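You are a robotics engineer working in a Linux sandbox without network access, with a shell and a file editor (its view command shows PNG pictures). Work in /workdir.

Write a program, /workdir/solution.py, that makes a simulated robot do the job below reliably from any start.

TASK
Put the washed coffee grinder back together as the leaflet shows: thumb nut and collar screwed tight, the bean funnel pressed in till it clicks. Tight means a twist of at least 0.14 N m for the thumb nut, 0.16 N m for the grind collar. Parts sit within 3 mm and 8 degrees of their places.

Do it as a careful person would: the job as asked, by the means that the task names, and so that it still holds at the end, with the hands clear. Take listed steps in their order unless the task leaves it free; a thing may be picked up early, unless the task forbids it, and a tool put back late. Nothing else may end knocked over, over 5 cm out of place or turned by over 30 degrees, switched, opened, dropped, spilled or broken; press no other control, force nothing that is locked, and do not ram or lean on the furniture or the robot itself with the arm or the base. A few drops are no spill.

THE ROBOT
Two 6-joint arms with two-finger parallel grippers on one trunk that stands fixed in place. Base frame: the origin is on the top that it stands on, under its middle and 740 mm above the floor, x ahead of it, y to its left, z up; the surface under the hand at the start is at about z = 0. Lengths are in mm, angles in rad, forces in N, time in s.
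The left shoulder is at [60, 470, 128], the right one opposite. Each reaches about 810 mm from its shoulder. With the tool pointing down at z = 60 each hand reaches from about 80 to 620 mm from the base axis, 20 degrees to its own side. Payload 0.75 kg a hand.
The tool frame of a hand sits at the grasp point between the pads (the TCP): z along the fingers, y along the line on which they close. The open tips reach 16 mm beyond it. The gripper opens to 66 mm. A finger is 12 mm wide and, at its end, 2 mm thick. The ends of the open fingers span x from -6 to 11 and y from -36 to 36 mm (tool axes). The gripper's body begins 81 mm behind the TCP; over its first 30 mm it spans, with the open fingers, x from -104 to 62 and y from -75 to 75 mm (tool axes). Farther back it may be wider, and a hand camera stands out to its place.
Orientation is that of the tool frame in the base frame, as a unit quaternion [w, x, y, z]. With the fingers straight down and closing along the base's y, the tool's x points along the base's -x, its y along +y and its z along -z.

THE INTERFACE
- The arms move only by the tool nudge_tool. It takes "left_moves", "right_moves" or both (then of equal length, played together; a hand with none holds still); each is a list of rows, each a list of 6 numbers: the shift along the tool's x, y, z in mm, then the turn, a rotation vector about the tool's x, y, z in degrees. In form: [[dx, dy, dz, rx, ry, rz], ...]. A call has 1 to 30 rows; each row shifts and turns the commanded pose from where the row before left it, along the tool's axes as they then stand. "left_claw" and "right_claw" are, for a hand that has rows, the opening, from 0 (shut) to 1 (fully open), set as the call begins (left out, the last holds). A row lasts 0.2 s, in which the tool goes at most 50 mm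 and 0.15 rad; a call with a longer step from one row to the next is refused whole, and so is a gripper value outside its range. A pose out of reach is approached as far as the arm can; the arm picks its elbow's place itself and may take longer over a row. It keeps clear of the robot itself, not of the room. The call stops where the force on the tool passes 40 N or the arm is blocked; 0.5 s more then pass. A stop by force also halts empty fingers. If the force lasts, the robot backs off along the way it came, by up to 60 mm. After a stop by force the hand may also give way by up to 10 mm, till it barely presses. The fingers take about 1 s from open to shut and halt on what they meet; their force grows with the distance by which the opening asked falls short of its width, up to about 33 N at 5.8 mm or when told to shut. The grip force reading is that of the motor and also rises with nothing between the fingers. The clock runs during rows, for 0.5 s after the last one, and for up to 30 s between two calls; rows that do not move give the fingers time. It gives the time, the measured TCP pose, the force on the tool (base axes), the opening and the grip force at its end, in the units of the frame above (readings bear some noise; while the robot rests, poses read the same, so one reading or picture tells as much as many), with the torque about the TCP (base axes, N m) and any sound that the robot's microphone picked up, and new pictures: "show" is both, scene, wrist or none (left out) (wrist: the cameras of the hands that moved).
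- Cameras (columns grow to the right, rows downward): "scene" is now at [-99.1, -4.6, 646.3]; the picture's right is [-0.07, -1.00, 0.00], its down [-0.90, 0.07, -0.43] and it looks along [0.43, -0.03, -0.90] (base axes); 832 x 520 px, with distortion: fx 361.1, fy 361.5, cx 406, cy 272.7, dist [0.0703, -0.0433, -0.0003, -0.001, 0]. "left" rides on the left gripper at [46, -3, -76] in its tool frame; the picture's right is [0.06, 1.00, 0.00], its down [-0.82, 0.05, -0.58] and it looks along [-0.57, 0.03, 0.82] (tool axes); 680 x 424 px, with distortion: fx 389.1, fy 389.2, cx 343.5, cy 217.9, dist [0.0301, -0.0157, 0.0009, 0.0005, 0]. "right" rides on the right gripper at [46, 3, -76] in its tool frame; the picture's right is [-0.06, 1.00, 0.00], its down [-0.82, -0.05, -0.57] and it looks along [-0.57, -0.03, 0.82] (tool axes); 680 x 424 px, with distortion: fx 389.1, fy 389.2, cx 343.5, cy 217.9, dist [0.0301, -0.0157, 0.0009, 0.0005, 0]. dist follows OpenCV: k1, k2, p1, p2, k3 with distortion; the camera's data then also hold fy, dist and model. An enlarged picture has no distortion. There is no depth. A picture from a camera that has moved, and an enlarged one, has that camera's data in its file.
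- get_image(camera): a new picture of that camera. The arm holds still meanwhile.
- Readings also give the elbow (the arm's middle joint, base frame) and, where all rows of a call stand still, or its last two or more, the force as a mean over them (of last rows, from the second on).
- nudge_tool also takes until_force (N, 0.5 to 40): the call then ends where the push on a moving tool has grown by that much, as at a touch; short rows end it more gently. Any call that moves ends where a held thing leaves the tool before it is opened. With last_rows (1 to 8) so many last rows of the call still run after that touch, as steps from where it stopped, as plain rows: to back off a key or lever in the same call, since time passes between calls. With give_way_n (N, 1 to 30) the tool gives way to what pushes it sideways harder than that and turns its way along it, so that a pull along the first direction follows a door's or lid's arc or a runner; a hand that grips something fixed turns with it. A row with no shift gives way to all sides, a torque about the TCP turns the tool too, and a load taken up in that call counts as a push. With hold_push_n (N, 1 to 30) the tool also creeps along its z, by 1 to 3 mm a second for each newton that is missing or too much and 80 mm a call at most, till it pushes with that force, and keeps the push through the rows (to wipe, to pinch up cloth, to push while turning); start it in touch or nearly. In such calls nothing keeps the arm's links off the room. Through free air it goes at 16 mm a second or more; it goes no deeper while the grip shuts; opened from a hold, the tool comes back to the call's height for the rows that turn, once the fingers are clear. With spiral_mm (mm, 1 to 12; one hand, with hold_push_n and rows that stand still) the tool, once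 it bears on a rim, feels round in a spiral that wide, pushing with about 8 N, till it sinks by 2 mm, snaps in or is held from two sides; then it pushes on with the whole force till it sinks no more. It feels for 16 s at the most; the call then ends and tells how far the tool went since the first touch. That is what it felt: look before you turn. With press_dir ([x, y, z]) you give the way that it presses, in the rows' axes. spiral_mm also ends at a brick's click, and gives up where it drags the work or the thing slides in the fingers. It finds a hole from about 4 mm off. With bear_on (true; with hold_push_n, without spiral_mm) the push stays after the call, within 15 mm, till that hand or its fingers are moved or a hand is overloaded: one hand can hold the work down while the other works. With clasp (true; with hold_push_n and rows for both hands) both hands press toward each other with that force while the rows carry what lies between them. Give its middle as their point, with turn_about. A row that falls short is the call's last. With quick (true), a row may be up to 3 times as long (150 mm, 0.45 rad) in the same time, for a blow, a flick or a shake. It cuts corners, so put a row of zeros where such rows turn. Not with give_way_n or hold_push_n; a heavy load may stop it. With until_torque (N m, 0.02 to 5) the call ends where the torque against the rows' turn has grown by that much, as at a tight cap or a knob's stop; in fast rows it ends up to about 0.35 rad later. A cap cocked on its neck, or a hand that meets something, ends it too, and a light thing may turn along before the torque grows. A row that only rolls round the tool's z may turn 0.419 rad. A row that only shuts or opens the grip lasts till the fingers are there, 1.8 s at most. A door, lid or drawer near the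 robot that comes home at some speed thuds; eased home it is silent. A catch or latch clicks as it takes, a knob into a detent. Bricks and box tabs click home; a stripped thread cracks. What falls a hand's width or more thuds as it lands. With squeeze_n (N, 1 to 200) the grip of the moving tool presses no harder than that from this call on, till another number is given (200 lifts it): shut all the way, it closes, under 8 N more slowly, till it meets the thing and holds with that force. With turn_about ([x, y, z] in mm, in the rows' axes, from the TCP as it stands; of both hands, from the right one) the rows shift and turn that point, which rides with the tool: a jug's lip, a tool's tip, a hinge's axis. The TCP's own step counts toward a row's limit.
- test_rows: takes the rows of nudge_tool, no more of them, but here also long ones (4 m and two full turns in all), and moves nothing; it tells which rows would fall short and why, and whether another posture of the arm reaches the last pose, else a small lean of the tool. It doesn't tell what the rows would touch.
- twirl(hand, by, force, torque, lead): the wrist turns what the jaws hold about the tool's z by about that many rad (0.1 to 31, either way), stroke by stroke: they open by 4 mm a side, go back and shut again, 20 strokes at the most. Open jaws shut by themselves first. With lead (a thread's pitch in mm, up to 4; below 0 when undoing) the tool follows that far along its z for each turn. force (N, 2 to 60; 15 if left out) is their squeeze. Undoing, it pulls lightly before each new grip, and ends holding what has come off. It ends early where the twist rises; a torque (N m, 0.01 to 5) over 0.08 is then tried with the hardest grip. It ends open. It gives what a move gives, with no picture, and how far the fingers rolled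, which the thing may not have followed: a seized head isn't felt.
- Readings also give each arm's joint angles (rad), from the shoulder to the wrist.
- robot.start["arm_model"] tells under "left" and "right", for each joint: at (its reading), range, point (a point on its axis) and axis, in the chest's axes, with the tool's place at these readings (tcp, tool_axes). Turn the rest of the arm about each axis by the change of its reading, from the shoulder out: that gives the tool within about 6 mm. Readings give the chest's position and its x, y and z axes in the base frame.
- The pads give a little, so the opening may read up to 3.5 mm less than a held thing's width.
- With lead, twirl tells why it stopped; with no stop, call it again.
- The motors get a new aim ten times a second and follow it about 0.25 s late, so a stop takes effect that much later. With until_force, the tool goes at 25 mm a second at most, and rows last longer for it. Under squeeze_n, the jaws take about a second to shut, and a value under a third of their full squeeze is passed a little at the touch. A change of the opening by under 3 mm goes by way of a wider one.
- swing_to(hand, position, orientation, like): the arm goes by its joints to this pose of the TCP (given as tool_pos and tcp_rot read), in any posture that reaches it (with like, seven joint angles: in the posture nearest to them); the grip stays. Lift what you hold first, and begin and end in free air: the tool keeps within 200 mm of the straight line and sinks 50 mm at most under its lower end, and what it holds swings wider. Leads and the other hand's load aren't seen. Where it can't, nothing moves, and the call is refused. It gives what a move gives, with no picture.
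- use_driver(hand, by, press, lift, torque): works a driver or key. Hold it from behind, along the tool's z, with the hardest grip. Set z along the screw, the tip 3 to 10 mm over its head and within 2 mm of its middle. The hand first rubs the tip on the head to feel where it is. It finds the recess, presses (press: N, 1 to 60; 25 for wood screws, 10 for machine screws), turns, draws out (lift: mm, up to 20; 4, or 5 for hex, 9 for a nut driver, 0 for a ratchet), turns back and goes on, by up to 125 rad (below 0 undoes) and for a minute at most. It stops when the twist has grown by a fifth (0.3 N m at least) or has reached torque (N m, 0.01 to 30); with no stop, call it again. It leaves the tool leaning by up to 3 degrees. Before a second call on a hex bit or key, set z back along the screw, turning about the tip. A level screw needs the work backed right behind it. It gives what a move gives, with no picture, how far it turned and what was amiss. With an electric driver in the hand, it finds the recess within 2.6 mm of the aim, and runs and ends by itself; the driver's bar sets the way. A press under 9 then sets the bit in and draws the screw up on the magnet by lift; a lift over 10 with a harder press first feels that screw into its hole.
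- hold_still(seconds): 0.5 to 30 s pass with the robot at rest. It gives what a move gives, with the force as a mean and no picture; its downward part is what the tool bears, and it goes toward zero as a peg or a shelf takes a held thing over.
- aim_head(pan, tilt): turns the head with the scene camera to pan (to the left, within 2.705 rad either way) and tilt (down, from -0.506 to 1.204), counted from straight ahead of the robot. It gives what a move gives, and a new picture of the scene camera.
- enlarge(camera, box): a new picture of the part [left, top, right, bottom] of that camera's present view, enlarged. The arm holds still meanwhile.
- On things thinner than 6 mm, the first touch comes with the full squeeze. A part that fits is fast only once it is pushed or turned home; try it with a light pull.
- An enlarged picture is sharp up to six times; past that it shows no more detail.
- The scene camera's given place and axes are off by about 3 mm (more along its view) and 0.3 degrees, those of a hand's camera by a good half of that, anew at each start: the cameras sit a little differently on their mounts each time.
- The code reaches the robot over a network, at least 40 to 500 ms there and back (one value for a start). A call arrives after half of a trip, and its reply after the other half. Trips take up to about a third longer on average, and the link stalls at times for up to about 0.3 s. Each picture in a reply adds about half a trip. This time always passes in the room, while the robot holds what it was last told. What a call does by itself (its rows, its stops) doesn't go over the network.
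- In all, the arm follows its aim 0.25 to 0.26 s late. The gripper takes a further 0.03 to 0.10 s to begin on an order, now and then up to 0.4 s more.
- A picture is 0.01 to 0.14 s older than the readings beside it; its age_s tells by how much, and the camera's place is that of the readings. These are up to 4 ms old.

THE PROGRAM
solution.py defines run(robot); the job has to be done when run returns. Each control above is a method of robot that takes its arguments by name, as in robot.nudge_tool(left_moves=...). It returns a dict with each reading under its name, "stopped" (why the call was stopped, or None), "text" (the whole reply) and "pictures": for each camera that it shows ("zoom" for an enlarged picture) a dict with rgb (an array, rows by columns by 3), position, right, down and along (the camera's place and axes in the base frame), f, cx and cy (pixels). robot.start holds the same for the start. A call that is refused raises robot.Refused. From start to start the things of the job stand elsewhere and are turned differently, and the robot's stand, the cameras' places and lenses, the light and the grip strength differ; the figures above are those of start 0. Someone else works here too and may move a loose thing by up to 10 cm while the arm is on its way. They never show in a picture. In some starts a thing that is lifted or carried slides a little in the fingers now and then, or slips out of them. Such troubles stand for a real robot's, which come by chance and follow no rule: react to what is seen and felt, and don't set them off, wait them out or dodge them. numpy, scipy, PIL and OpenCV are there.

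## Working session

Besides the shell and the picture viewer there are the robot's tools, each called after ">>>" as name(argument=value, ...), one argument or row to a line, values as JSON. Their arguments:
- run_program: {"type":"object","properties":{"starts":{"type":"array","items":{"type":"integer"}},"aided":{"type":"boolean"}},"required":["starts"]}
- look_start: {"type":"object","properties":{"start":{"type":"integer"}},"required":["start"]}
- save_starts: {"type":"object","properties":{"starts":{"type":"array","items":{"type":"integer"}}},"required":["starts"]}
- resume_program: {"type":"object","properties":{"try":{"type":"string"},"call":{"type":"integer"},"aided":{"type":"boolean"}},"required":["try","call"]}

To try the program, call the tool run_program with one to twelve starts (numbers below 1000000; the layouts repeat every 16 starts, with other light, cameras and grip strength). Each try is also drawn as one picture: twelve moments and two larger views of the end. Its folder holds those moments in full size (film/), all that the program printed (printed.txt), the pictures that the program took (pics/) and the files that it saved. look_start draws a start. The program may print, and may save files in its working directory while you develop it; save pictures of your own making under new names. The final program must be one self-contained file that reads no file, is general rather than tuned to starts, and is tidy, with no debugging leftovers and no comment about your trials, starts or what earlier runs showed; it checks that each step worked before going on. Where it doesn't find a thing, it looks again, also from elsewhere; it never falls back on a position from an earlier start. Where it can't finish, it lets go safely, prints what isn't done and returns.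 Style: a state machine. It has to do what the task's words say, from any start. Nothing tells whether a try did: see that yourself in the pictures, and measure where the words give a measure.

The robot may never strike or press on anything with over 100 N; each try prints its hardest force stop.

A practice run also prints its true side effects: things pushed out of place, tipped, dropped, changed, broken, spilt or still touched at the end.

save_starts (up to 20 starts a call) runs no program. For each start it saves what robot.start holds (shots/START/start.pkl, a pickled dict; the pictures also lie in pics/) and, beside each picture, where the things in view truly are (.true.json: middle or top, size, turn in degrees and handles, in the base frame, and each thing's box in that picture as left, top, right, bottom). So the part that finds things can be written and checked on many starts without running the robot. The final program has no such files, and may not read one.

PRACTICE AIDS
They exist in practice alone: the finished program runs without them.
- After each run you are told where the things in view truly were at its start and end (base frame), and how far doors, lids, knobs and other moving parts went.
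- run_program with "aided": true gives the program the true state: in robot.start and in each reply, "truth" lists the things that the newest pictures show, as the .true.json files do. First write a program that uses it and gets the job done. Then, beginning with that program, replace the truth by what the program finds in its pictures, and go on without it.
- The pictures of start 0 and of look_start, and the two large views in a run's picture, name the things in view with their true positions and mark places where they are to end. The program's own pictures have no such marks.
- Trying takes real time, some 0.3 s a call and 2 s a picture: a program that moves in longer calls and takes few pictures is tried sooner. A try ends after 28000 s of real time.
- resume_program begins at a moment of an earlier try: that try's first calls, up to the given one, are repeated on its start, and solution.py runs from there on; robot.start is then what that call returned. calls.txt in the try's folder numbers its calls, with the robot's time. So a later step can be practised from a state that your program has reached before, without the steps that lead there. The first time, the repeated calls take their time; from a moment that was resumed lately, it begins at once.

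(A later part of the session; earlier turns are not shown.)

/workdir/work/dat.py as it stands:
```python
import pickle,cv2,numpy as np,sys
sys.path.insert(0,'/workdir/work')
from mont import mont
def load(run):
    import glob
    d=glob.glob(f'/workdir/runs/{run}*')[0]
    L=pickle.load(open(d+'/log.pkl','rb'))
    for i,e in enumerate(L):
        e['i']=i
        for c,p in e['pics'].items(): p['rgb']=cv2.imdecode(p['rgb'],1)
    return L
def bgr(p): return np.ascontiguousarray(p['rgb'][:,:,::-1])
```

```bash
cd /workdir && cat src/j_job.py
```

```text
# ---------------------------------------------------------------- the job

HEAD_POSES = [(0, 0.97), (0.3, 0.85), (-0.3, 0.85)]
MOST_TROUBLES = 6
MOST_LOOKS = 12
ROLL_LIMIT = 2.85
TWIST_MARGIN = 0.1


class Job:
    """The state machine: every state is a method that returns the next one."""

    def __init__(self, robot):
        self.rig = Rig(robot)
        self.todo = list(PARTS)
        self.arm = self.rig.arms[0]
        self.uncalibrated = list(self.rig.arms)
        self.grip = self.rest = self.places = self.tightened = None
        self.surveyed = False
        self.troubles = self.attempts = self.looks = 0
        self.turn = self.screwed = 0.0

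    @property
    def part(self):
        return self.todo[0]

    def run(self):
        state = self.choose
        while state:
            try:
                state = state()
            except (Trouble, self.rig.robot.Refused) as trouble:
                print("Trouble:", trouble)
                self.troubles += 1
                state = self.recover if self.troubles < MOST_TROUBLES + 3 else None
        if self.todo:
            print("Not done:", ", ".join(part.name for part in self.todo))
        else:
            print("The grinder is put together.")

    # Ways through the room.

    def within_reach(self, arm, tool):
        """The pose, leaning about the fingertips as far as the arm needs it to."""
        heading = arm.heading(tool[:3, 3])
        for lean in np.arange(0, 45) * DEG:
            leaning = about(apply(tool, (0, 0, 11)), lean * np.array([np.sin(heading), -np.cos(heading), 0])) @ tool
            if in_range(self.rig.joints_for(arm, leaning)):
                return leaning
        raise Trouble("a pose is out of reach")

    def travel(self, arm, tool):
        rig, load = self.rig, self.rig.held(arm)
        points = hand_points(round(arm.gap))
        if load:
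            points = np.vstack([points, apply(rig.belief[load], part_points(load))])
        way = Room(rig, arm).way_to(rig.joints_for(arm, tool), points)
        if way is None:
            raise Trouble("there is no clear way")
        if not rig.drive(arm, way):
            raise Trouble("the arm was stopped on its way")

    def rise(self, by, pace=12):
        if not self.rig.slide(self.arm, self.within_reach(self.arm, raised(self.rig.tool(self.arm), by)), pace):
            raise Trouble("the arm was stopped as it rose")

    def park(self, arm):
        tool = shift(*arm.shoulder[:2], 0) @ shift(200, -50 * arm.sign, 300) @ downward(-0.2 * arm.sign)
        if norm(self.rig.tool(arm)[:3, 3] - tool[:3, 3]) > 40:
            self.travel(arm, tool)

    def use(self, arm):
        for other in self.rig.arms:
            if other is not arm:
                self.park(other)
        self.arm = arm

    # Finding out where things are.

    def survey(self):
        """Looks over the whole table with the head's camera."""
        rig = self.rig
        for arm in rig.arms:
            self.park(arm)
        rig.aim_head(*HEAD_POSES[0 if BODY in rig.carrier else self.troubles % len(HEAD_POSES)])
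        view = rig.wide_view(TABLE)
        if not (BODY in rig.carrier and rig.locate(view, BODY) or find_body(rig, view)):
            raise Trouble("the grinder is not in sight")
        if not find_leaflet(rig, rig.overview):
            find_leaflet(rig, view)
        for part in self.todo:
            if part in rig.carrier and rig.is_gone(view, part):
                rig.forget(part)
        if self.part not in rig.carrier and not self.uncalibrated:
            find_on_seat(rig, view, self.part)
        find_parts(rig, view, self.missing())
        self.places, self.looks, self.surveyed = places_to_search(rig, view), 0, True
        return self.calibrate

    def missing(self):
        return [part for part in self.todo if part not in self.rig.carrier]

    def calibrate(self):
        """Each hand looks at its fingers and at the grinder, to learn where it truly is."""
        if not self.uncalibrated:
            return self.seek
        rig, arm = self.rig, self.uncalibrated[0]
        self.use(arm)
        shaft = apply(rig.where(BODY), (SHAFT_X, 0, 260))
        for swing, back, gap in ((0.0, 130, FULL_GAP), (0.7 * arm.sign, 100, 36)):
            if abs(arm.gap - gap) > 3:
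                rig.set_gap(arm, gap)
            tool = shift(*shaft) @ rot_z(arm.heading(shaft) - swing) @ shift(-back, 0, 0) @ downward(0)
            beyond = max(0, norm((tool[:3, 3] - arm.shoulder)[:2]) - 490)
            tool = shift(*beyond * unit((arm.shoulder - tool[:3, 3]) * (1, 1, 0))) @ tool
            self.travel(arm, self.within_reach(arm, tool))
            view = rig.hand_view(arm)
            rig.check_camera(arm, view)
            if not rig.locate(view, BODY):
                raise Trouble("the grinder is not where it was seen")
        self.uncalibrated.pop(0)
        return self.calibrate

    def seek(self):
        """Looks with a hand's camera for the parts that the head's camera did not show."""
        rig, places = self.rig, self.places
        if not self.missing() or not len(places) or self.looks == MOST_LOOKS:
            if self.part in self.missing():
                raise Trouble("the " + self.part.name + " is not to be found")
            return self.choose
        seeds = places[::max(1, len(places) // 300)]
        gaps = norm(places[:, :2] - seeds[:, None, :2], axis=2)
        gaps = gaps[((gaps < 50) @ places[:, 3]).argmax()]
        spots, self.places = places[gaps < 80, :3], places[gaps > 40]
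        self.looks += 1
        for _, arm, tool in cheapest((cost, arm, tool) for arm in rig.arms
                                     for cost, tool in Room(rig, arm).viewpoints(spots[::3], 250)[:1])[:1]:
            self.use(arm)
            view = self.look_from(tool, FULL_GAP)
            rig.locate(view, BODY)
            find_parts(rig, view, self.missing())
            rig.prepare(view)
            near = norm(self.places[:, :3] - view.pose[:3, 3], axis=1) < 380
            self.places = self.places[~(near & view.sees(self.places[:, :3]))]
        return self.seek

    def look_from(self, tool, gap):
        rig, arm = self.rig, self.arm
        if abs(arm.gap - gap) > 1:
            rig.set_gap(arm, gap)
        self.travel(arm, tool)
        view = rig.hand_view(arm)
        rig.check_camera(arm, view)
        return view

    # Picking a part up.

    def choose(self):
        if not self.todo or self.troubles >= MOST_TROUBLES:
            return self.finish
        if not self.surveyed or self.part in self.missing():
            return self.survey
        if self.rig.carrier[self.part] is BODY:
            return self.inspect
        self.plan()
        return self.approach

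    def plan(self):
        options = Planner(self.rig, self.part).options(1.2)
        if not options:
            raise Trouble("no hand can take the " + self.part.name)
        _, arm, self.grip, self.rest = options[0]
        self.use(arm)

    def grasp_pose(self, rise=0.0):
        return raised(self.rig.where(self.part) @ self.grip.pose, rise)

    def viewpoint(self, near):
        """A pose from which the hand sees the part; another one after each trouble."""
        spots = apply(self.rig.where(self.part), part_points(self.part))
        options = Room(self.rig, self.arm).viewpoints(spots, 165 + self.part.radius, near)
        if not options:
            raise Trouble("the hand cannot get a view of the " + self.part.name)
        return options[min(2 * self.troubles, len(options) - 1)][1]

    def has_moved(self, view):
        """Finds the part in a hand's view; True if it is not as it was when the grip was chosen."""
        rig, part = self.rig, self.part
        before = rig.where(part)
        if not rig.follow(view, part, standing(6, 6 if part is CHUTE else 0)):
            rig.forget(part)
            find_parts(rig, view, [part])
            if part not in rig.carrier:
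                raise Trouble("the " + part.name + " is not where it was seen")
        if part.period and part is not CHUTE:
            rig.read_turn(view, part)
        change = to_twist(inv(before) @ rig.where(part))
        return norm(change[:3]) > 10 or abs(change[5]) > 5 * DEG

    def approach(self):
        """Looks at the part and its neighbours from close by."""
        rig, arm, part = self.rig, self.arm, self.part
        view = self.look_from(self.viewpoint(self.grasp_pose()), self.grip.opening)
        moved = self.has_moved(view)
        for other in self.todo[1:]:
            if other in rig.carrier and norm((rig.where(other) - rig.where(part))[:3, 3]) < 200:
                if rig.is_gone(view, other):
                    rig.forget(other)
                    find_parts(rig, view, [other])
                    moved = True
                    if other not in rig.carrier:
                        raise Trouble("the " + other.name + " is not where it was seen")
        if moved:
            self.plan()
        return self.hover if self.arm is arm else self.approach

    def hover(self):
        """Brings the open fingers over the part, and looks once more."""
        if self.has_moved(self.look_from(self.grasp_pose(self.grip.rise), self.grip.opening)):
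            self.attempts += 1
            if self.attempts > 4:
                raise Trouble("the " + self.part.name + " is seen differently each time")
            return self.choose
        return self.take

    def gripping(self):
        return -4.5 < self.arm.gap - self.grip.hold.width < 2.5

    def take(self):
        rig, arm, part, grip = self.rig, self.arm, self.part, self.grip
        rig.settle(arm, self.grasp_pose(grip.rise - 3), PAD, level=1.2, height=3)
        rig.settle(arm, self.grasp_pose(), PAD, level=1.2, height=0.9)
        rig.set_gap(arm, 0, part.squeeze)
        if not self.gripping():
            raise Trouble("the fingers did not close on the " + part.name)
        rig.hand_over(part, arm, spread([1, 0.7, 0.7], [1, 1.5, 2 if part.period else 0.01], grip.pose))
        squared = about(PAD, 0.7 * grip.skew) @ rig.belief[part]
        centred = inv(about(PAD, 0.3 * grip.skew)) @ inv(grip.square)
        rig.belief.values[part] = shift(0, centred[1, 3] - squared[1, 3], 0) @ squared
        self.rise(30, pace=15)
        self.sight_part()
        self.attempts = 0
        return self.carry if self.rest is None else self.set_down

    def look_in_hand(self):
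        """A view of the held part, and whether it shows how the part lies between the fingers."""
        rig, arm, part = self.rig, self.arm, self.part
        view = rig.hand_view(arm)
        if not self.gripping():
            raise Trouble("the " + part.name + " is not in the hand")
        pads = inv(rig.belief[part]) @ shift(*PAD)
        rig.belief.loosen(part, spread([0.3, 0.1, 0.3], [0.2, 0.5, 0.2], pads))
        play = spread([3, 0.5, 3], [1.5, 8, 1.5], pads) + spread(0, [0, 0, 3 if part.period else 0])
        return view, rig.follow(view, part, play, 0.25)

    def sight_part(self):
        view, seen = self.look_in_hand()
        if not seen:
            raise Trouble("the " + self.part.name + " does not lie right in the hand")
        if self.part.period and self.part is not CHUTE:
            self.rig.read_turn(view, self.part)
        return view

    def set_down(self):
        """Stands the held part on the table."""
        rig, arm, part = self.rig, self.arm, self.part
        self.travel(arm, self.within_reach(arm, raised(self.rest @ inv(rig.belief[part]), 30)))
        self.look_in_hand()
        rig.settle(arm, raised(self.rest @ inv(rig.belief[part]), 5), level=3, height=2)
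        rig.slide(arm, raised(self.rest @ inv(rig.belief[part]), -1.5), pace=4, free=False)
        rig.set_gap(arm, self.grip.opening)
        rig.note(part, upright(rig.where(part)), standing(2, 3 if part.period else 0))
        self.rise(self.grip.rise + 15)
        if not rig.locate(rig.hand_view(arm), part):
            raise Trouble("the " + part.name + " does not stand where it was put")
        return self.choose

    # Putting it in.

    def seat_pose(self, height, x=0.0, y=0.0):
        """The tool's pose that has the held part over its seat at a height, shifted by x and y."""
        rig, part = self.rig, self.part
        return rig.where(BODY) @ shift(x, y, 0) @ part.seat_at(height, self.turn) @ inv(rig.belief[part])

    def on_grinder(self):
        return inv(self.rig.where(BODY)) @ self.rig.where(self.part)

    def height(self):
        return self.on_grinder()[2, 3]

    def aside(self):
        return norm((self.on_grinder() - self.part.seat)[:2, 3])

    def carry(self):
        rig, arm, part = self.rig, self.arm, self.part
        options = seat_options(Room(rig, arm, [part]), part, inv(rig.belief[part]), self.grip.hold.width)
        if not options:
            raise Trouble("the " + part.name + " cannot be put in as it is held")
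        self.turn = options[0][1]
        self.travel(arm, self.seat_pose(part.approach, part.standoff))
        return self.align

    def sight_grinder(self, view):
        """Finds the grinder in a view, also by the parts put in last if it shows too little of itself."""
        seen = False
        for thing in [BODY] + PARTS[:PARTS.index(self.part)][:-3:-1]:
            if not seen or self.doubt() > 0.5:
                seen |= self.rig.locate(view, thing, 0.3)
        return seen

    def doubt(self):
        """How far off sideways the part may be from where it is believed to be over the grinder."""
        return np.sqrt(np.linalg.eigvalsh(self.rig.belief.scatter(self.on_grinder)[:2, :2]).max())

    def sight(self):
        rig = self.rig
        seen = self.sight_grinder(self.sight_part())
        if not seen or self.doubt() > 0.6:
            view = rig.close_view(rig.where(self.part)[:3, 3])
            seen |= self.sight_grinder(view)
            rig.locate(view, self.part)
        if not seen:
            raise Trouble("the grinder is not where it was seen")

    def align(self):
        rig, arm, part = self.rig, self.arm, self.part
        self.sight()
        rig.settle(arm, self.seat_pose(part.entry + 9, part.standoff), rig.belief[part][:3, 3],
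                   level=2, height=3, tries=2, pace=8)
        self.sight()
        rig.settle(arm, self.seat_pose(part.entry + 5), rig.belief[part][:3, 3], level=0.6, height=2.5, tries=8)
        return self.insert

    def lower(self, lowest):
        """Lowers the held part toward a height, rocking it where it catches; False if it stays stuck."""
        rig, arm = self.rig, self.arm
        height, stalls = self.height(), 0
        while height > lowest + (2.5 if stalls else 1):
            if stalls > 3:
                return False
            goal = max(lowest - 1 - stalls, height - 7)
            if stalls:
                ring = [(0.7 + 0.8 * stalls) * np.array([np.cos(a), np.sin(a)]) for a in np.arange(12) * PI / 3]
                path = [rig.joints_for(arm, self.seat_pose(goal, *aside)) for aside in ring + [(0, 0)]]
            else:
                path = rig.straight(arm, self.seat_pose(goal))
            if not rig.drive(arm, path, pace=4, free=False):
                raise Trouble("the arm was stopped")
            before, height = height, self.height()
            stalls = 0 if before - height > 2.5 else stalls + 1
        return True

    def is_in(self):
        """Whether the part has entered its guide, so that it must not be pulled out again."""
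        return self.aside() < 5 and self.height() < self.part.release + 3.5

    def insert(self):
        rig, part = self.rig, self.part
        rig.heard = ""
        lowered = self.lower(part.release)
        if part is FUNNEL:
            return self.click_in
        return self.let_go if lowered or self.is_in() else self.blocked

    def click_in(self):
        """Presses the funnel, a little harder each time, till its catch is heard."""
        rig, arm = self.rig, self.arm
        for depth in (0, 3, 7, 12, 18):
            if depth:
                rig.slide(arm, self.seat_pose(self.height() - depth), pace=3, free=False)
            if "snap" in rig.heard or "click" in rig.heard:
                return self.let_go
        rig.slide(arm, rig.tool(arm), pace=4, free=False)
        return self.blocked

    def blocked(self):
        self.attempts += 1
        if self.attempts > 3:
            raise Trouble("the " + self.part.name + " does not go in")
        self.rise(max(3, self.part.entry + 8 - self.height()), pace=4)
        self.rig.belief.loosen(self.part, spread(1.5, [3, 3, 3 if self.part.period else 0]))
        return self.align

    def let_go(self):
        rig, arm, part = self.rig, self.arm, self.part
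        rig.slide(arm, rig.tool(arm), pace=4, free=False)
        rig.set_gap(arm, self.grip.hold.width + 7)
        height = part.release if part.thread else part.seat[2, 3]
        rig.note(part, part.seat_at(height, self.turn), spread([0.4, 0.4, 1], [1, 1, 2 if part.period else 0]), BODY)
        self.rise(self.grip.rise + 5, pace=8)
        self.attempts = 0
        return self.reach_thread if part.thread else self.check

    # Screwing it tight.

    def rolling_pose(self, rise=0.0):
        """The tool's pose on the screwed part's axis, as upright as reach allows, wound back for a stroke."""
        rig, arm, part = self.rig, self.arm, self.part
        tips = apply(rig.where(BODY), (SHAFT_X, 0, self.height() + part.thread.tips + rise))
        tool = self.within_reach(arm, shift(*tips) @ downward(arm.heading(tips)) @ shift(0, 0, -15.5))
        return rig.tool(arm, np.r_[rig.joints_for(arm, tool)[:5], -arm.sign * ROLL_LIMIT])

    def reach_thread(self):
        """Brings the nearer hand over the part that sits on its thread."""
        rig, part = self.rig, self.part
        self.use(min(rig.arms, key=lambda arm: norm(arm.shoulder - rig.where(part)[:3, 3])))
        self.grip = Grip(part, part.holds[0], 0, 0, (0, 0))
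        view = self.look_from(self.rolling_pose(self.grip.rise), self.grip.opening)
        if not (rig.locate(view, BODY, 0.3) and rig.follow(view, part, spread([0.5, 0.5, 3], [2, 2, 0]), 0.3)):
            raise Trouble("the " + part.name + " is not on its thread")
        rig.settle(self.arm, self.rolling_pose(self.grip.rise - 3), (0, 0, 11), level=1, height=3)
        self.screwed = 0.0
        return self.regrip

    def regrip(self):
        rig, arm, part = self.rig, self.arm, self.part
        rig.settle(arm, self.rolling_pose(), (0, 0, 11), level=1, height=1.5, tries=4)
        rig.set_gap(arm, 0, part.thread.squeeze)
        if not self.gripping():
            raise Trouble("the fingers did not close on the " + part.name)
        rig.slide(arm, raised(rig.tool(arm), -1 - part.thread.pitch), pace=4, free=False)
        return self.screw

    def screw(self):
        """Turns the part down its thread for what is left of a stroke, then winds the hand back."""
        rig, arm, part = self.rig, self.arm, self.part
        thread, before = part.thread, arm.joints[5]
        ran_free = rig.roll(arm, arm.sign * (ROLL_LIMIT - 0.25), until_torque=thread.tight)
        turns = abs(arm.joints[5] - before) / (2 * PI)
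        self.screwed += turns
        rig.belief.values[part] = part.seat_at(max(part.seat[2, 3], self.height() - turns * thread.pitch))
        if self.screwed > (part.release - part.seat[2, 3]) / thread.pitch + 3:
            raise Trouble("the " + part.name + " does not get tight")
        return self.wind_back if ran_free else self.tighten

    def wind_back(self):
        rig, arm = self.rig, self.arm
        rig.set_gap(arm, self.grip.hold.width + 12)
        if not rig.roll(arm, -arm.sign * ROLL_LIMIT):
            raise Trouble("the hand cannot turn back")
        return self.regrip

    def tighten(self):
        """Turns on slowly, and feels whether the part withstands well over the twist asked for."""
        rig, arm, part = self.rig, self.arm, self.part
        felt = []
        while sum(twist > part.thread.tight + TWIST_MARGIN for twist in felt) < 2:
            if len(felt) == 7:
                self.screwed += 0.1
                return self.screw if arm.sign * arm.joints[5] < ROLL_LIMIT - 0.6 else self.wind_back
            rig.roll(arm, arm.aim[5] + arm.sign * 0.03, pace=0.02)
            felt.append(rig.twist(arm))
        rig.set_gap(arm, self.grip.hold.width + 12)
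        rig.note(part, part.seat, spread([0.3, 0.3, 1], [0.7, 0.7, 0]), BODY)
        self.rise(self.grip.rise + 5, pace=8)
        self.tightened = part
        return self.check

    # Checking, and putting right.

    def inspect(self):
        """Takes a hand to look at the part that is on the grinder."""
        rig = self.rig
        self.use(min(rig.arms, key=lambda arm: norm(arm.shoulder - rig.where(self.part)[:3, 3])))
        self.look_from(self.viewpoint(None), FULL_GAP)
        return self.check

    def check(self):
        """Looks whether the part has come to sit in its place."""
        rig, part = self.rig, self.part
        play = spread([2.5, 2.5, 7], [5, 5, 4 if part.period else 0])
        view = rig.hand_view(self.arm)
        self.sight_grinder(view)
        if not rig.follow(view, part, play, 0.3):
            rig.forget(part)
            raise Trouble("the " + part.name + " is not to be seen in its place")
        if part.thread and self.tightened is not part:
            return self.reach_thread
        if self.aside() > 2.5 or abs(self.height() - part.seat[2, 3]) > 2.7 or tilt_of(self.on_grinder()) > 6 * DEG:
            return self.reseat
        print("The", part.name, "is in place.")
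        self.todo.pop(0)
        self.troubles = self.attempts = 0
        return self.choose

    def reseat(self):
        raise Trouble("the " + self.part.name + " does not sit right")

    def recover(self):
        """Frees the hand after a trouble, so that the table can be looked over anew."""
        rig, arm = self.rig, self.arm
        self.surveyed, self.attempts = False, 0
        part = rig.held(arm)
        if part and self.gripping():
            return self.let_go if self.is_in() else self.put_back
        if part:
            rig.forget(part)
        if self.grip and rig.tool(arm)[2, 3] < 330:
            rig.set_gap(arm, max(arm.gap, self.grip.hold.width + 7))
            self.rise(self.grip.rise + 15, pace=8)
        return self.choose

    def put_back(self):
        """Chooses a free spot for the held part."""
        rig, arm, part = self.rig, self.arm, self.part
        if self.aside() < 30:
            self.rise(max(3, part.approach - self.height()), pace=4)
        planner = Planner(rig, part)
        options = cheapest(option for spot in planner.free_spots()
                           for option in rest_options(planner.rooms[arm], self.grip, spot))
        if not options:
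            raise Trouble("there is no room to put the " + part.name + " down")
        self.rest = options[0][1]
        return self.set_down

    def finish(self):
        for arm in self.rig.arms:
            self.park(arm)


def run(robot):
    Job(robot).run()
```

```bash
cd /workdir && awk '/===== bean funnel/,0' runs/013_start36/trace.txt | cut -c1-190 | head -120; cat work/rep.py; cat work/vis.py
```

```text
#386 738s ===== bean funnel left at [ 329.3 -126.6] lean 24 skew [0. 0. 0.] rest None
#386 738s -- approach
#387 740s    gap 20.6 -> 20.4 0.0
#389 744s    fit bean funnel  0.57 n301 s1 [ 1.1  1.6 -1.5  0.2  0.   0.2]
#389 744s    fit bean funnel wide 0.57 n302 s0 [ 1.2  1.5 -1.6  0.2  0.1  0. ]
#389 744s    fit finger guard  0.37 n32 s0 [ 0.6 -0.4  0.4 -0.1  0.1  0.2]
#389 744s -- hover
#391 747s    fit bean funnel  0.70 n290 s0 [ 0.4  0.4 -0.4  0.   0.1  0.1]
#391 747s    fit bean funnel wide 0.70 n289 s0 [ 0.4  0.5 -0.3 -0.1  0.1  0.1]
#391 747s -- take
#401 762s    gap 0 -> 3.0 33.0
#403 764s    fit bean funnel  0.59 n459 s0 [ 0.9  0.4  0.3  0.  -0.5  0.2]
#403 764s    fit bean funnel wide 0.59 n463 s0 [ 0.9  0.4  0.3  0.  -0.5  0.1]
#403 764s -- carry
#404 768s -- align
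#405 769s    fit bean funnel  0.63 n461 s0 [ 0.  0.  0. -0. -0.  0.]
#405 769s    fit bean funnel wide 0.63 n461 s0 [ 0.   0.   0.1 -0.   0.   0. ]
#405 769s    fit grinder body  0.65 n20 s1 [ 0.4 -2.2  1.3 -0.3 -0.1 -0.1]
#405 769s    fit silicone seal  0.61 n53 s1 [ 1.4 -1.3  0.8 -0.1 -0.3 -0.2]
#405 769s    fit grind collar  0.34 n93 s0 [-0.1  0.   0.3  0.  -0.  -0. ]
#406 769s    fit grinder body  0.53 n246 s1 [-0.   0.1  0.  -0.1  0.  -0. ]
#406 769s    fit silicone seal  0.36 n66 s0 [-0.  0.  0. -0. -0.  0.]
#406 769s    fit grind collar  0.54 n186 s1 [-0.1 -0.1 -0.2  0.1 -0.1 -0. ]
#406 769s    fit bean funnel  0.62 n540 s1 [-0.1  0.1  0.5 -0.1  0.1 -0. ]
#406 769s    sighted [ -9.5   5.3 225.5] doubt 0.40
#406 769s    TRUTH bean funnel [-9.1  4. ] [224.0, 306.0] yaw -11.0 tilt 0 | body [375.0, 41.0, 99.0] -91.0 0
#409 775s    fit bean funnel  0.65 n462 s0 [ 0.  0. -0.  0. -0. -0.]
#409 775s    fit bean funnel wide 0.65 n462 s0 [ 0.  0. -0.  0. -0. -0.]
#409 775s    fit grinder body  0.80 n20 s0 [ 0.  -0.2  0.1 -0.  -0.   0. ]
#409 775s    fit silicone seal  0.38 n44 s0 [ 0.1 -0.   0.1 -0.  -0.   0. ]
#409 775s    sighted [ -1.6   0.2 225.9] doubt 0.48
#409 775s    TRUTH bean funnel [-1.1  0. ] [225.0, 306.0] yaw -11.0 tilt 0 | body [375.0, 41.0, 99.0] -91.0 0
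#413 780s    aligned [ -0.5  -0.2 218.5]
#413 780s -- insert
#414 782s    push 2 [  0.8   0.2 211.7] F [9.0, -13.1, 8.6] M [0.26, 0.12, 0.06] gap 3.0
#415 783s    push 2 [  0.6  -0.7 206.7] F [8.4, -12.3, 9.3] M [0.41, 0.1, 0.12] gap 3.0
#416 785s    push 2 [  0.3  -0.5 206.8] F [-0.9, 0.0, -1.7] M [-0.06, -0.21, 0.12] gap 3.0
#416 785s -- click_in
#417 786s    push 2 [ -0.2  -0.2 206.4] F [-3.5, 2.0, -4.5] M [-0.13, -0.16, 0.07] gap 3.0
#418 788s    !! {'heard': 'snap'}
#418 788s    push 2 [ -0.1   0.  205.7] F [6.7, -9.6, 10.6] M [0.41, 0.34, -0.11] gap 3.0
#418 788s -- let_go
#419 790s    push 2 [  0.1   0.1 206. ] F [-1.7, 2.1, -10.5] M [-0.3, 0.08, -0.08] gap 3.0
#420 790s    gap 9.6 -> 9.6 0.1
#421 793s -- check
#422 794s    fit grinder body  0.98 n17 s0 [-0.  -0.1  0.  -0.  -0.  -0. ]
#422 794s    fit silicone seal  0.43 n11 s0 [-0.1 -0.1 -0.2 -0.   0.   0. ]
#422 794s    fit grind collar  0.57 n42 s0 [-0.2 -0.1 -0.  -0.   0.  -0. ]
#422 794s    fit bean funnel  0.65 n298 s0 [-0.   0.5  0.4  0.   0.1  0. ]
#422 794s    fit bean funnel wide 0.66 n297 s0 [-0.1  0.6  0.5  0.   0.1 -0. ]
#422 794s    seated bean funnel [ 0.   0.2 -0. ] tilt 0.1
#422 794s    TRUTH bean funnel [-0.1 -1. ] [205.0, 285.0] yaw -11.0 tilt 0 | body [375.0, 41.0, 99.0] -91.0 0
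#422 794s -- choose
#423 802s ===== finger guard right at [ 250.  -295.8] lean 0 skew [0. 0. 0.] rest [ 230. -160.]
#423 802s -- approach
#424 803s    gap 32.0 -> 32.2 0.1
#426 807s    fit finger guard  0.71 n191 s0 [ 0.2  1.   0.1  0.1 -0.   0. ]
#426 807s    fit finger guard wide 0.71 n191 s0 [ 0.2  1.1 -0.  -0.  -0.   0. ]
#426 807s    fit funnel lid  0.78 n30 s0 [-0.2 -0.7 -0.2  0.   0.  -0.3]
#426 807s -- hover
#428 809s    fit finger guard  0.70 n255 s0 [-0.3  0.2 -0.1 -0.   0.1 -0. ]
#428 809s    fit finger guard wide 0.71 n255 s0 [-0.3  0.2 -0.1 -0.1  0.   0. ]
#428 809s -- take
#434 817s    gap 0 -> 12.6 33.5
#436 819s    fit finger guard  0.69 n224 s0 [ 0.3  0.1  0.3 -0.1  0.   0. ]
#436 819s    fit finger guard wide 0.69 n225 s0 [ 0.3  0.1  0.3 -0.2  0.  -0. ]
#436 819s -- set_down
#438 822s    fit finger guard  0.71 n225 s0 [-0.  0.  0.  0. -0.  0.]
#438 822s    fit finger guard wide 0.71 n224 s0 [ 0.   0.   0.1  0.  -0.1  0. ]
#441 827s    push 2 [-181.6 -201.5    0.2] F [-0.1, -1.8, 10.0] M [-0.26, 0.14, 0.04] gap 12.6
#442 828s    gap 32.0 -> 32.6 0.1
#444 830s    fit finger guard  0.75 n236 s0 [ 0.1 -0.6 -0.  -0.   0.  -0. ]
#444 830s -- choose
#445 837s ===== finger guard left at [ 231.4 -161.2] lean 32 skew [0. 0. 0.] rest None
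#445 837s -- approach
#446 838s    gap 32.0 -> 31.4 0.1
#448 846s    fit finger guard  0.74 n233 s0 [ 1.9  0.6 -1.7  0.2 -0.2  0.1]
#448 846s    fit finger guard wide 0.74 n234 s0 [ 1.9  0.6 -1.7  0.1 -0.1  0. ]
#448 846s -- hover
#450 848s    fit finger guard  0.75 n159 s0 [-0.2 -0.3  0.1 -0.   0.1  0.1]
#450 848s    fit finger guard wide 0.75 n159 s0 [-0.3 -0.7 -0.1  0.   0.1  0.1]
#450 848s -- take
#458 859s    gap 0 -> 12.2 32.3
#460 862s    fit finger guard  0.66 n215 s0 [ 0.2 -0.2  0.2 -0.  -0.1  0.1]
#460 862s    fit finger guard wide 0.68 n215 s0 [ 0.2 -0.3  0.3  0.6 -0.2  0. ]
#460 862s -- carry
#461 867s -- align
#462 868s    fit finger guard  0.67 n215 s0 [-0. -0.  0. -0.  0. -0.]
#462 868s    fit finger guard wide 0.69 n215 s0 [-0.  -0.2  0.1  0.7 -0.1 -0. ]
#462 868s    fit grinder body  0.00 n0 s0 [ 0.  0.  0. -0. -0.  0.]
#462 868s    fit bean funnel  0.76 n134 s1 [-1.5 -1.7  1.5 -0.3  0.  -0.3]
#462 868s    fit silicone seal  0.00 n0 s0 [ 0.  0.  0. -0.  0.  0.]
#463 868s    fit grinder body  0.64 n59 s0 [ 0. -0. -0.  0.  0. -0.]
#463 868s    fit bean funnel  0.63 n700 s0 [ 0.   0.1  0.4 -0.   0.   0. ]
#463 868s    fit silicone seal  0.29 n68 s0 [-0.  0.  0.  0.  0.  0.]
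#463 868s    fit finger guard  0.72 n285 s0 [ 0.   0.   0.1 -0.1  0.   0. ]
#463 868s    sighted [-15.4   3.7 301.1] doubt 0.43
#463 868s    TRUTH finger guard [-15.1   3. ] [300.0, 356.0] yaw -25.0 tilt 1 | body [375.0, 41.0, 99.0] -91.0 0
#466 874s    fit finger guard  0.68 n214 s0 [-0.  0. -0.  0.  0. -0.]
#466 874s    fit finger guard wide 0.68 n215 s0 [-0.  -0.  -0.   0.   0.1  0. ]
#466 874s    fit grinder body  0.85 n4 s0 [ 0.5 -0.1  0.3 -0.  -0.1  0. ]
#466 874s    fit bean funnel  0.66 n233 s0 [ 0.1 -0.   0.3 -0.1 -0.   0. ]
#466 874s    sighted [  0.5   0.3 242.3] doubt 0.42
#466 874s    TRUTH finger guard [ 0.9 -1. ] [242.0, 297.0] yaw -23.0 tilt 0 | body [375.0, 41.0, 99.0] -91.0 0
#466 874s    aligned [  0.5   0.3 242.3]
#466 874s -- insert
#467 876s    push 2 [  1.4  -0.9 235.1] F [9.8, -13.0, 7.7] M [0.18, 0.17, 0.02] gap 12.2
#468 878s    push 2 [  0.9  -0.6 234.1] F [8.2, -11.2, 8.8] M [0.14, 0.19, -0.02] gap 12.2
#469 884s    push 13 [ -0.3  -0.7 226.8] F [7.9, -11.5, 3.9] M [0.08, 0.2, 0.01] gap 12.2
#470 885s    push 2 [ -0.1  -0.5 225.6] F [8.6, -12.8, 6.5] M [0.14, 0.21, 0.01] gap 12.2
#470 885s -- let_go
#471 887s    push 2 [ -0.5  -0.  225.9] F [3.6, -3.7, -0.8] M [0.13, 0.04, 0.01] gap 12.2
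#472 888s    gap 21 -> 21.1 0.1
#473 890s -- check
#474 890s    fit grinder body  0.00 n0 s0 [-0.  0.  0.  0.  0. -0.]
#474 890s    fit bean funnel  0.70 n222 s0 [ 0.   0.2 -0.1  0.  -0.   0. ]
#474 890s    fit finger guard  0.87 n63 s1 [-0.4  0.1  0.2  0.2 -0.2 -0. ]
#474 890s    fit finger guard wide 0.89 n63 s0 [-0.6  0.   0.2  0.2 -0.  -0. ]
#474 890s    seated finger guard [-0.2 -0.2  0.2] tilt 0.3
#474 890s    TRUTH finger guard [-0.1 -1. ] [225.0, 280.0] yaw -24.0 tilt 0 | body [375.0, 41.0, 99.0] -91.0 0
from vis import *
import os
class Replay:
    """Plays back the replies of a run, whatever is asked."""
    class Refused(Exception): pass
    def __init__(s,run):
        s.dir=glob.glob(f'/workdir/runs/{run}')[0];s.full=pickle.load(open(s.dir+'/log.pkl','rb'))
        s.log=[e for e in s.full if e[0] not in('fit','drive')];s.i=0
        s.files=sorted(glob.glob(s.dir+'/pics/*.png'));s.truth={}
        s.start=s.reply(0)
    def reply(s,i):
        r=dict(s.log[i][2]);r['pictures']={c:dict(p) for c,p in r['pictures'].items()}
        for c,p in r['pictures'].items():
            p['rgb']=s.picture(p['rgb'],c,i)
        for t in r.get('truth',[]): s.truth[t['name']]=t
        return r
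    def picture(s,total,cam='',near=0):
        fs=sorted([f for f in s.files if f.endswith(cam+'.png')],key=lambda f:abs(int(os.path.basename(f).split('_')[0])-near))
        for f in fs:
            im=cv2.imread(f)[:,:,::-1]
            if int(im.sum())==total: return im.copy()
        raise KeyError(total)
    def __getattr__(s,name):
        def f(**k):
            s.i+=1
            while s.log[s.i][0]!=name: s.reply(s.i);s.i+=1
            return s.reply(s.i)
        return f
    def fits(s): return [e[1] for e in s.full if e[0]=='fit']
    def view(s,f):
        for name,k,r in s.log[:f['n']+1][::-1]:
            for c,p in (r.get('pictures',{}) if isinstance(r,dict) else {}).items():
                if p['rgb']==f['sum']:
                    v=View({**p,'rgb':s.picture(f['sum'],c,f['n'])});v.pose=f['cam'];v.name=c;return v
def true_pose(t): return truth_pose(t)@rot_z(PI/2*(t['name'] in('leaflet','grinder body')))
THINGS={t.name:t for t in [BODY,LEAFLET]+PARTS}
import sys,glob
sys.path.insert(0,'/workdir/work')
from dat import *
_src=''.join(open(f).read() for f in sorted(glob.glob('/workdir/src/[a-z]_*.py')))
exec(compile(_src,'src','exec'))
np.set_printoptions(precision=2,suppress=True,linewidth=200)
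def overlay(view,items,scale=1,gap=7,txt=None):
    im=np.ascontiguousarray(view.rgb[:,:,::-1])
    im=(255*(im/255.)**0.65).astype(np.uint8)
    if scale!=1: im=cv2.resize(im,None,fx=scale,fy=scale,interpolation=cv2.INTER_CUBIC)
    for k,(shape,at) in enumerate(items):
        e=visible_edges(view,shape,at,gap=gap,most=3000)
        if not len(e): continue
        px,_=drawn(view,e,at)
        for p in (px+0.5)*scale-0.5: cv2.circle(im,(int(p[0]*16),int(p[1]*16)),16,[(0,0,255),(255,0,0),(255,0,255),(0,255,255)][k%4],-1,cv2.LINE_AA,4)
    if txt: cv2.putText(im,txt,(5,22),0,.7,(0,255,255),2)
    return im
def tw(T):
    v=to_twist(T);return np.r_[v[:3],v[3:]/DEG]
def truth_pose(t): return shift(t['centre'][0],t['centre'][1],t['foot_top_z'][0])@rot_z(t['yaw']*DEG)
import json
def pic(path):
    d=json.load(open(path+'.json'));d['rgb']=cv2.imread(path+'.png')[:,:,::-1].copy();return d
```

```bash
cd /workdir && awk '/===== funnel lid/,0' runs/013_start36/trace.txt | cut -c1-190 | head -120; tail -30 runs/013_start36/printed.txt | cut -c1-250; for s in 32 34 45 47; do echo == $s; awk '/===== funnel lid/,0' runs/013_start$s/trace.txt | grep -E "push|TRUTH|!!|sighted|aligned|seated" | cut -c1-170; done
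```

```text
#475 898s ===== funnel lid right at [ 367.9 -337.4] lean 0 skew [0. 0. 0.] rest [ 230. -160.]
#475 898s -- approach
#476 899s    gap 39.0 -> 39.6 0.1
#478 902s    fit funnel lid  0.80 n134 s1 [ 0.6 -0.5 -1.1 -0.1  0.  -0. ]
#478 902s    fit funnel lid wide 0.81 n134 s0 [ 0.7 -0.4 -1.2 -0.1  0.2 -0. ]
#478 902s -- hover
#480 904s    fit funnel lid  0.87 n131 s0 [ 0.4  0.2 -0.1  0.  -0.1 -0. ]
#480 904s    fit funnel lid wide 0.87 n131 s0 [ 0.4  0.3 -0.1  0.  -0.1 -0. ]
#480 904s -- take
#488 914s    gap 0 -> 20.4 32.9
#490 917s    fit funnel lid  0.78 n131 s0 [ 0.2  0.1  0.1 -0.2  0.   0. ]
#490 917s    fit funnel lid wide 0.76 n131 s0 [ 0.2  0.1  0.1 -0.2  0.   0. ]
#490 917s -- set_down
#492 920s    fit funnel lid  0.76 n131 s0 [ 0.1  0.   0.  -0.   0.1 -0. ]
#492 920s    fit funnel lid wide 0.77 n131 s0 [ 0.1  0.   0.   0.1  0.2 -0. ]
#495 924s    push 2 [-182.1 -200.1    0.1] F [0.1, 1.5, 10.0] M [-0.37, 0.15, 0.05] gap 20.4
#496 926s    gap 39.0 -> 39.2 0.2
#498 928s    fit funnel lid  0.87 n121 s8 [ 2.1 -6.6 -0.  -0.2 -0.  -0.1]
#498 928s -- choose
#499 932s ===== funnel lid left at [ 233.2 -161.5] lean 32 skew [0. 0. 0.] rest None
#499 932s -- approach
#500 933s    gap 39.0 -> 39.2 0.1
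#502 940s    fit funnel lid  0.74 n146 s1 [ 3.3 -2.1 -2.5 -0.1 -0.4  0.2]
#502 940s    fit funnel lid wide 0.72 n150 s1 [ 3.3 -2.2 -2.5  0.1 -0.3  0.1]
#502 940s -- hover
#504 943s    fit funnel lid  0.84 n144 s1 [ 0.5 -0.7 -0.1  0.   0.2  0.1]
#504 943s    fit funnel lid wide 0.84 n145 s0 [ 0.4 -0.8 -0.1  0.1  0.2  0.2]
#504 943s -- take
#515 959s    gap 0 -> 20.0 33.0
#517 961s    fit funnel lid  0.79 n123 s0 [ 0.3  0.2  0.1 -0.1  0.1 -0. ]
#517 961s    fit funnel lid wide 0.79 n124 s0 [ 0.3  0.2  0.1 -0.1  0.1  0. ]
#517 961s -- carry
#518 966s -- align
#519 967s    fit funnel lid  0.79 n122 s0 [ 0.   0.  -0.  -0.1  0.1 -0. ]
#519 967s    fit funnel lid wide 0.79 n122 s0 [ 0.   0.1 -0.  -0.1  0.1  0. ]
#519 967s    fit grinder body  0.00 n0 s0 [ 0. -0.  0. -0. -0. -0.]
#519 967s    fit finger guard  0.00 n0 s0 [ 0. -0.  0.  0. -0.  0.]
#519 967s    fit bean funnel  0.00 n0 s0 [-0.  0.  0.  0. -0. -0.]
#520 967s    fit grinder body  0.65 n48 s0 [ 0. -0.  0.  0.  0. -0.]
#520 967s    fit finger guard  0.48 n240 s0 [-0.1 -0.  -0.1 -0.   0.  -0. ]
#520 967s    fit bean funnel  0.66 n464 s0 [-0.   0.   0.   0.   0.1  0. ]
#520 967s    fit funnel lid  0.61 n250 s2 [ 0.9 -1.  -0.6  0.3 -0.1  0.1]
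#520 967s    sighted [-14.1   5.9 304.3] doubt 0.84
#520 967s    TRUTH funnel lid [-11.1   5. ] [302.0, 335.0] yaw 73.0 tilt 1 | body [375.0, 41.0, 99.0] -91.0 0
#523 972s    fit funnel lid  0.79 n124 s0 [-0.   0.  -0.  -0.1  0.  -0. ]
#523 972s    fit funnel lid wide 0.79 n123 s0 [ 0.   0.1 -0.  -0.2  0.1 -0. ]
#523 972s    fit grinder body  0.00 n0 s0 [ 0. -0.  0.  0. -0. -0.]
#523 972s    fit finger guard  0.00 n0 s0 [ 0.  0.  0. -0.  0.  0.]
#523 972s    fit bean funnel  0.00 n0 s0 [-0. -0.  0.  0. -0. -0.]
#524 972s    fit grinder body  0.61 n50 s0 [-0. -0. -0.  0. -0. -0.]
#524 972s    fit finger guard  0.46 n233 s0 [-0.  0. -0. -0.  0.  0.]
#524 972s    fit bean funnel  0.66 n470 s0 [-0.  0. -0.  0.  0.  0.]
#524 972s    fit funnel lid  0.64 n241 s0 [ 0.1 -0.2  0.1  0.1 -0.   0. ]
#524 972s    sighted [ -0.7  -1.5 291.7] doubt 0.71
#524 972s    TRUTH funnel lid [ 1.9 -2. ] [290.0, 322.0] yaw 74.0 tilt 0 | body [375.0, 41.0, 99.0] -91.0 0
#530 981s    aligned [ -0.4   0.3 291.5]
#530 981s -- insert
#531 983s    push 2 [  0.7  -0.  285.6] F [10.6, -13.2, 8.7] M [0.1, 0.11, 0.01] gap 20.0
#532 984s    push 2 [  1.2  -0.2 285.1] F [8.8, -10.7, 9.7] M [0.27, 0.03, 0.05] gap 20.0
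#533 990s    push 13 [  0.2  -0.3 284.6] F [5.2, -7.0, 6.3] M [0.22, 0.06, 0.06] gap 20.0
#534 996s    !! {'heard': 'pop'}
#534 996s    push 13 [ -0.5  -2.  281.5] F [5.6, -9.4, 6.7] M [0.1, 0.01, 0.03] gap 20.0
#535 997s    push 2 [ -0.4  -1.9 281.4] F [7.6, -10.9, 9.6] M [0.3, 0.15, 0.04] gap 20.0
#536 1003s    push 13 [ -0.2  -2.6 278.6] F [4.4, -6.1, 3.2] M [-0.03, 0.02, 0.03] gap 20.0
#537 1005s    push 2 [ -0.6  -2.3 278.8] F [1.3, -2.4, 0.7] M [-0.04, -0.12, 0.01] gap 20.0
#537 1005s -- let_go
#538 1006s    push 2 [ -0.9  -2.5 280.3] F [-6.2, 9.2, -6.8] M [-0.11, 0.04, -0.04] gap 20.0
#539 1007s    gap 28 -> 28.1 0.0
#540 1010s -- check
#541 1010s    fit grinder body  0.00 n0 s0 [ 0.  0.  0. -0.  0. -0.]
#541 1010s    fit finger guard  0.00 n0 s0 [ 0.  0. -0.  0. -0.  0.]
#541 1010s    fit bean funnel  0.00 n0 s0 [-0.  0.  0. -0. -0. -0.]
#541 1010s    fit funnel lid  0.83 n135 s3 [-1.9  1.2  1.1  0.3  0.6 -0.2]
#541 1010s    fit funnel lid wide 0.83 n134 s1 [-1.7  2.5  1.5 -0.7  0.4 -0.1]
#541 1010s    seated funnel lid [-0.1 -0.2  0.2] tilt 0.4
#541 1010s    TRUTH funnel lid [ 0.9 -3. ] [278.0, 309.0] yaw 74.0 tilt 0 | body [375.0, 41.0, 99.0] -91.0 0
#541 1010s -- choose
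#541 1010s -- finish
The dosing cup is in place.
The grounds chute is in place.
The sweeper wheel is in place.
The cone burr is in place.
The thumb nut is in place.
The ring burr is in place.
The grind collar is in place.
The silicone seal is in place.
The bean funnel is in place.
The finger guard is in place.
The funnel lid is in place.
The grinder is put together.
time 1015.1 calls 542
== 32
#498 1032s    sighted [ -4.8  -5.5 301.9] doubt 0.90
#498 1032s    TRUTH funnel lid [-3.1 -5. ] [300.0, 334.0] yaw -170.0 tilt 1 | body [325.0, -10.0, 99.0] -90.0 0
#501 1036s    sighted [ -0.3  -1.4 293.9] doubt 0.72
#501 1036s    TRUTH funnel lid [ 0.9 -1. ] [293.0, 326.0] yaw -170.0 tilt 1 | body [325.0, -10.0, 99.0] -90.0 0
#502 1038s    aligned [  0.5  -0.1 287.5]
#503 1040s    push 2 [ -0.8   0.4 279.5] F [10.9, 14.5, 8.7] M [-0.21, 0.16, 0.04] gap 20.3
#504 1041s    push 2 [ -1.    0.4 278.1] F [9.5, 14.9, 9.0] M [-0.13, 0.07, -0.05] gap 20.3
#505 1043s    push 2 [ -1.7  -0.4 278.9] F [-1.3, -1.3, -7.1] M [0.21, -0.25, -0.06] gap 20.3
#508 1048s    seated funnel lid [-0.2 -0.   0.1] tilt 0.1
#508 1048s    TRUTH funnel lid [-0.1  0. ] [278.0, 309.0] yaw -170.0 tilt 0 | body [325.0, -10.0, 99.0] -90.0 0
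== 34
#449 844s    push 2 [-248.9 -209.6    0.9] F [0.0, -1.0, 7.3] M [-0.18, 0.26, 0.11] gap 20.3
#467 879s    sighted [-10.    0.2 308.3] doubt 0.79
#467 879s    TRUTH funnel lid [-8.1  1. ] [307.0, 340.0] yaw -173.0 tilt 1 | body [325.0, 90.0, 99.0] -90.0 0
#471 885s    sighted [ -2.4   1.  294.6] doubt 0.67
#471 885s    TRUTH funnel lid [-0.1  1. ] [294.0, 325.0] yaw -173.0 tilt 0 | body [325.0, 90.0, 99.0] -90.0 0
#477 894s    aligned [  0.3   0.  290.6]
#478 896s    push 2 [ -0.2  -0.4 283.7] F [8.9, -12.3, 8.3] M [0.25, 0.07, 0.05] gap 20.0
#479 897s    push 2 [ -0.8  -0.7 278.3] F [8.5, -11.3, 9.1] M [0.25, 0.24, 0.02] gap 20.0
#480 898s    push 2 [ -0.7  -0.7 278.4] F [7.6, -12.2, 10.1] M [0.26, 0.18, 0.04] gap 20.0
#481 900s    push 2 [ -0.8  -0.7 278.6] F [5.5, -8.6, 3.5] M [0.2, 0.11, 0.08] gap 20.0
#484 904s    seated funnel lid [-0.1 -0.1  0.3] tilt 0.1
#484 904s    TRUTH funnel lid [0.9 0. ] [278.0, 309.0] yaw -173.0 tilt 0 | body [325.0, 90.0, 99.0] -90.0 0
== 45
#553 1198s    sighted [  4.2 -17.9 314.8] doubt 1.04
#553 1198s    TRUTH funnel lid [  5.9 -19. ] [313.0, 348.0] yaw 147.0 tilt 1 | body [374.0, -59.0, 99.0] -91.0 0
#557 1206s    sighted [  0.7  -3.6 294.7] doubt 0.85
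#557 1206s    TRUTH funnel lid [ 2.9 -4. ] [294.0, 326.0] yaw 148.0 tilt 0 | body [374.0, -59.0, 99.0] -91.0 0
#561 1214s    aligned [ -0.1  -0.1 289.8]
#562 1215s    push 2 [ -0.7   1.3 282.8] F [10.0, 12.2, 7.7] M [-0.21, 0.04, 0.01] gap 20.3
#563 1217s    push 2 [ -1.1   1.5 278.2] F [9.2, 11.2, 7.7] M [-0.16, 0.16, 0.04] gap 20.3
#564 1219s    push 2 [ -1.4   1.1 277.9] F [-5.1, -4.6, -2.9] M [0.09, -0.24, -0.07] gap 20.3
#565 1221s    push 2 [ -1.2   1.9 278.2] F [8.7, 10.2, 7.2] M [-0.26, 0.07, -0.07] gap 20.3
#568 1226s    seated funnel lid [-0.1  0.1  0.1] tilt 0.4
#568 1226s    TRUTH funnel lid [0.9 0. ] [278.0, 309.0] yaw 149.0 tilt 0 | body [374.0, -59.0, 99.0] -91.0 0
== 47
#429 806s    sighted [ -6.1 -15.5 309.4] doubt 0.63
#429 806s    TRUTH funnel lid [ -4.1 -18. ] [307.0, 342.0] yaw 123.0 tilt 2 | body [274.0, -7.0, 99.0] -92.0 0
#433 811s    sighted [  0.3  -1.7 295. ] doubt 0.55
#433 811s    TRUTH funnel lid [ 2.9 -4. ] [295.0, 326.0] yaw 124.0 tilt 0 | body [274.0, -7.0, 99.0] -92.0 0
#441 822s    aligned [  0.4  -1.1 292.3]
#442 824s    push 2 [  0.9  -0.  287.9] F [8.7, 14.3, 10.9] M [-0.35, 0.0, -0.09] gap 20.0
#443 826s    push 2 [  0.8  -0.  287.7] F [7.8, 13.1, 11.9] M [-0.38, -0.07, -0.06] gap 20.0
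#444 831s    push 13 [ -0.9  -0.6 287.3] F [-6.5, -12.2, -5.1] M [0.16, -0.22, 0.04] gap 20.0
#445 836s    !! {'heard': 'pop'}
#445 836s    push 13 [ -2.7   0.6 282.4] F [-6.2, -9.6, -8.6] M [0.36, -0.11, 0.05] gap 20.0
#446 838s    !! {'heard': 'snap'}
#446 838s    push 2 [ -2.5   1.6 281.4] F [-4.0, -5.4, -0.7] M [0.29, 0.06, 0.03] gap 20.0
#447 844s    push 13 [ -2.4   1.4 281.3] F [-5.3, -10.1, -4.8] M [0.42, -0.02, 0.02] gap 20.0
#448 848s    push 13 [ -2.7   1.3 281.2] F [-5.9, -9.1, -5.0] M [0.28, -0.23, -0.02] gap 20.0
#449 855s    push 13 [ -2.8   1.4 281.2] F [-6.5, -10.1, -3.3] M [0.2, -0.31, -0.07] gap 20.0
#452 858s    sighted [ -3.9   0.8 290.2] doubt 0.57
#452 858s    TRUTH funnel lid [-2.1 -2. ] [289.0, 322.0] yaw 123.0 tilt 0 | body [274.0, -7.0, 99.0] -92.0 0
#455 861s    sighted [ -0.2  -0.6 294.6] doubt 0.52
#455 861s    TRUTH funnel lid [ 1.9 -3. ] [294.0, 326.0] yaw 123.0 tilt 0 | body [274.0, -7.0, 99.0] -92.0 0
#457 864s    aligned [  0.2  -0.2 288.3]
#458 866s    push 2 [  0.3   0.1 284.8] F [8.5, 13.6, 9.8] M [-0.27, 0.09, 0.01] gap 20.0
#459 868s    push 2 [  0.2   0.2 285.1] F [5.5, 10.2, 8.1] M [-0.18, -0.14, -0.05] gap 20.0
#460 873s    push 13 [ -2.7   1.  280.9] F [-5.5, -10.8, -8.1] M [0.29, -0.07, 0.02] gap 20.0
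#461 875s    push 2 [ -1.8   1.6 280.3] F [4.5, 9.5, 5.2] M [0.05, 0.12, 0.04] gap 20.0
#462 881s    push 13 [ -1.8   1.8 278.4] F [-6.0, -10.0, -7.0] M [0.18, -0.1, -0.05] gap 20.0
#463 883s    push 2 [ -2.5   2.2 281.3] F [-1.9, -1.3, -4.9] M [0.01, -0.09, 0.02] gap 20.0
#466 887s    seated funnel lid [-0.3  0.1  0.2] tilt 0.0
#466 887s    TRUTH funnel lid [-1.1 -1. ] [278.0, 309.0] yaw 123.0 tilt 0 | body [274.0, -7.0, 99.0] -92.0 0
```

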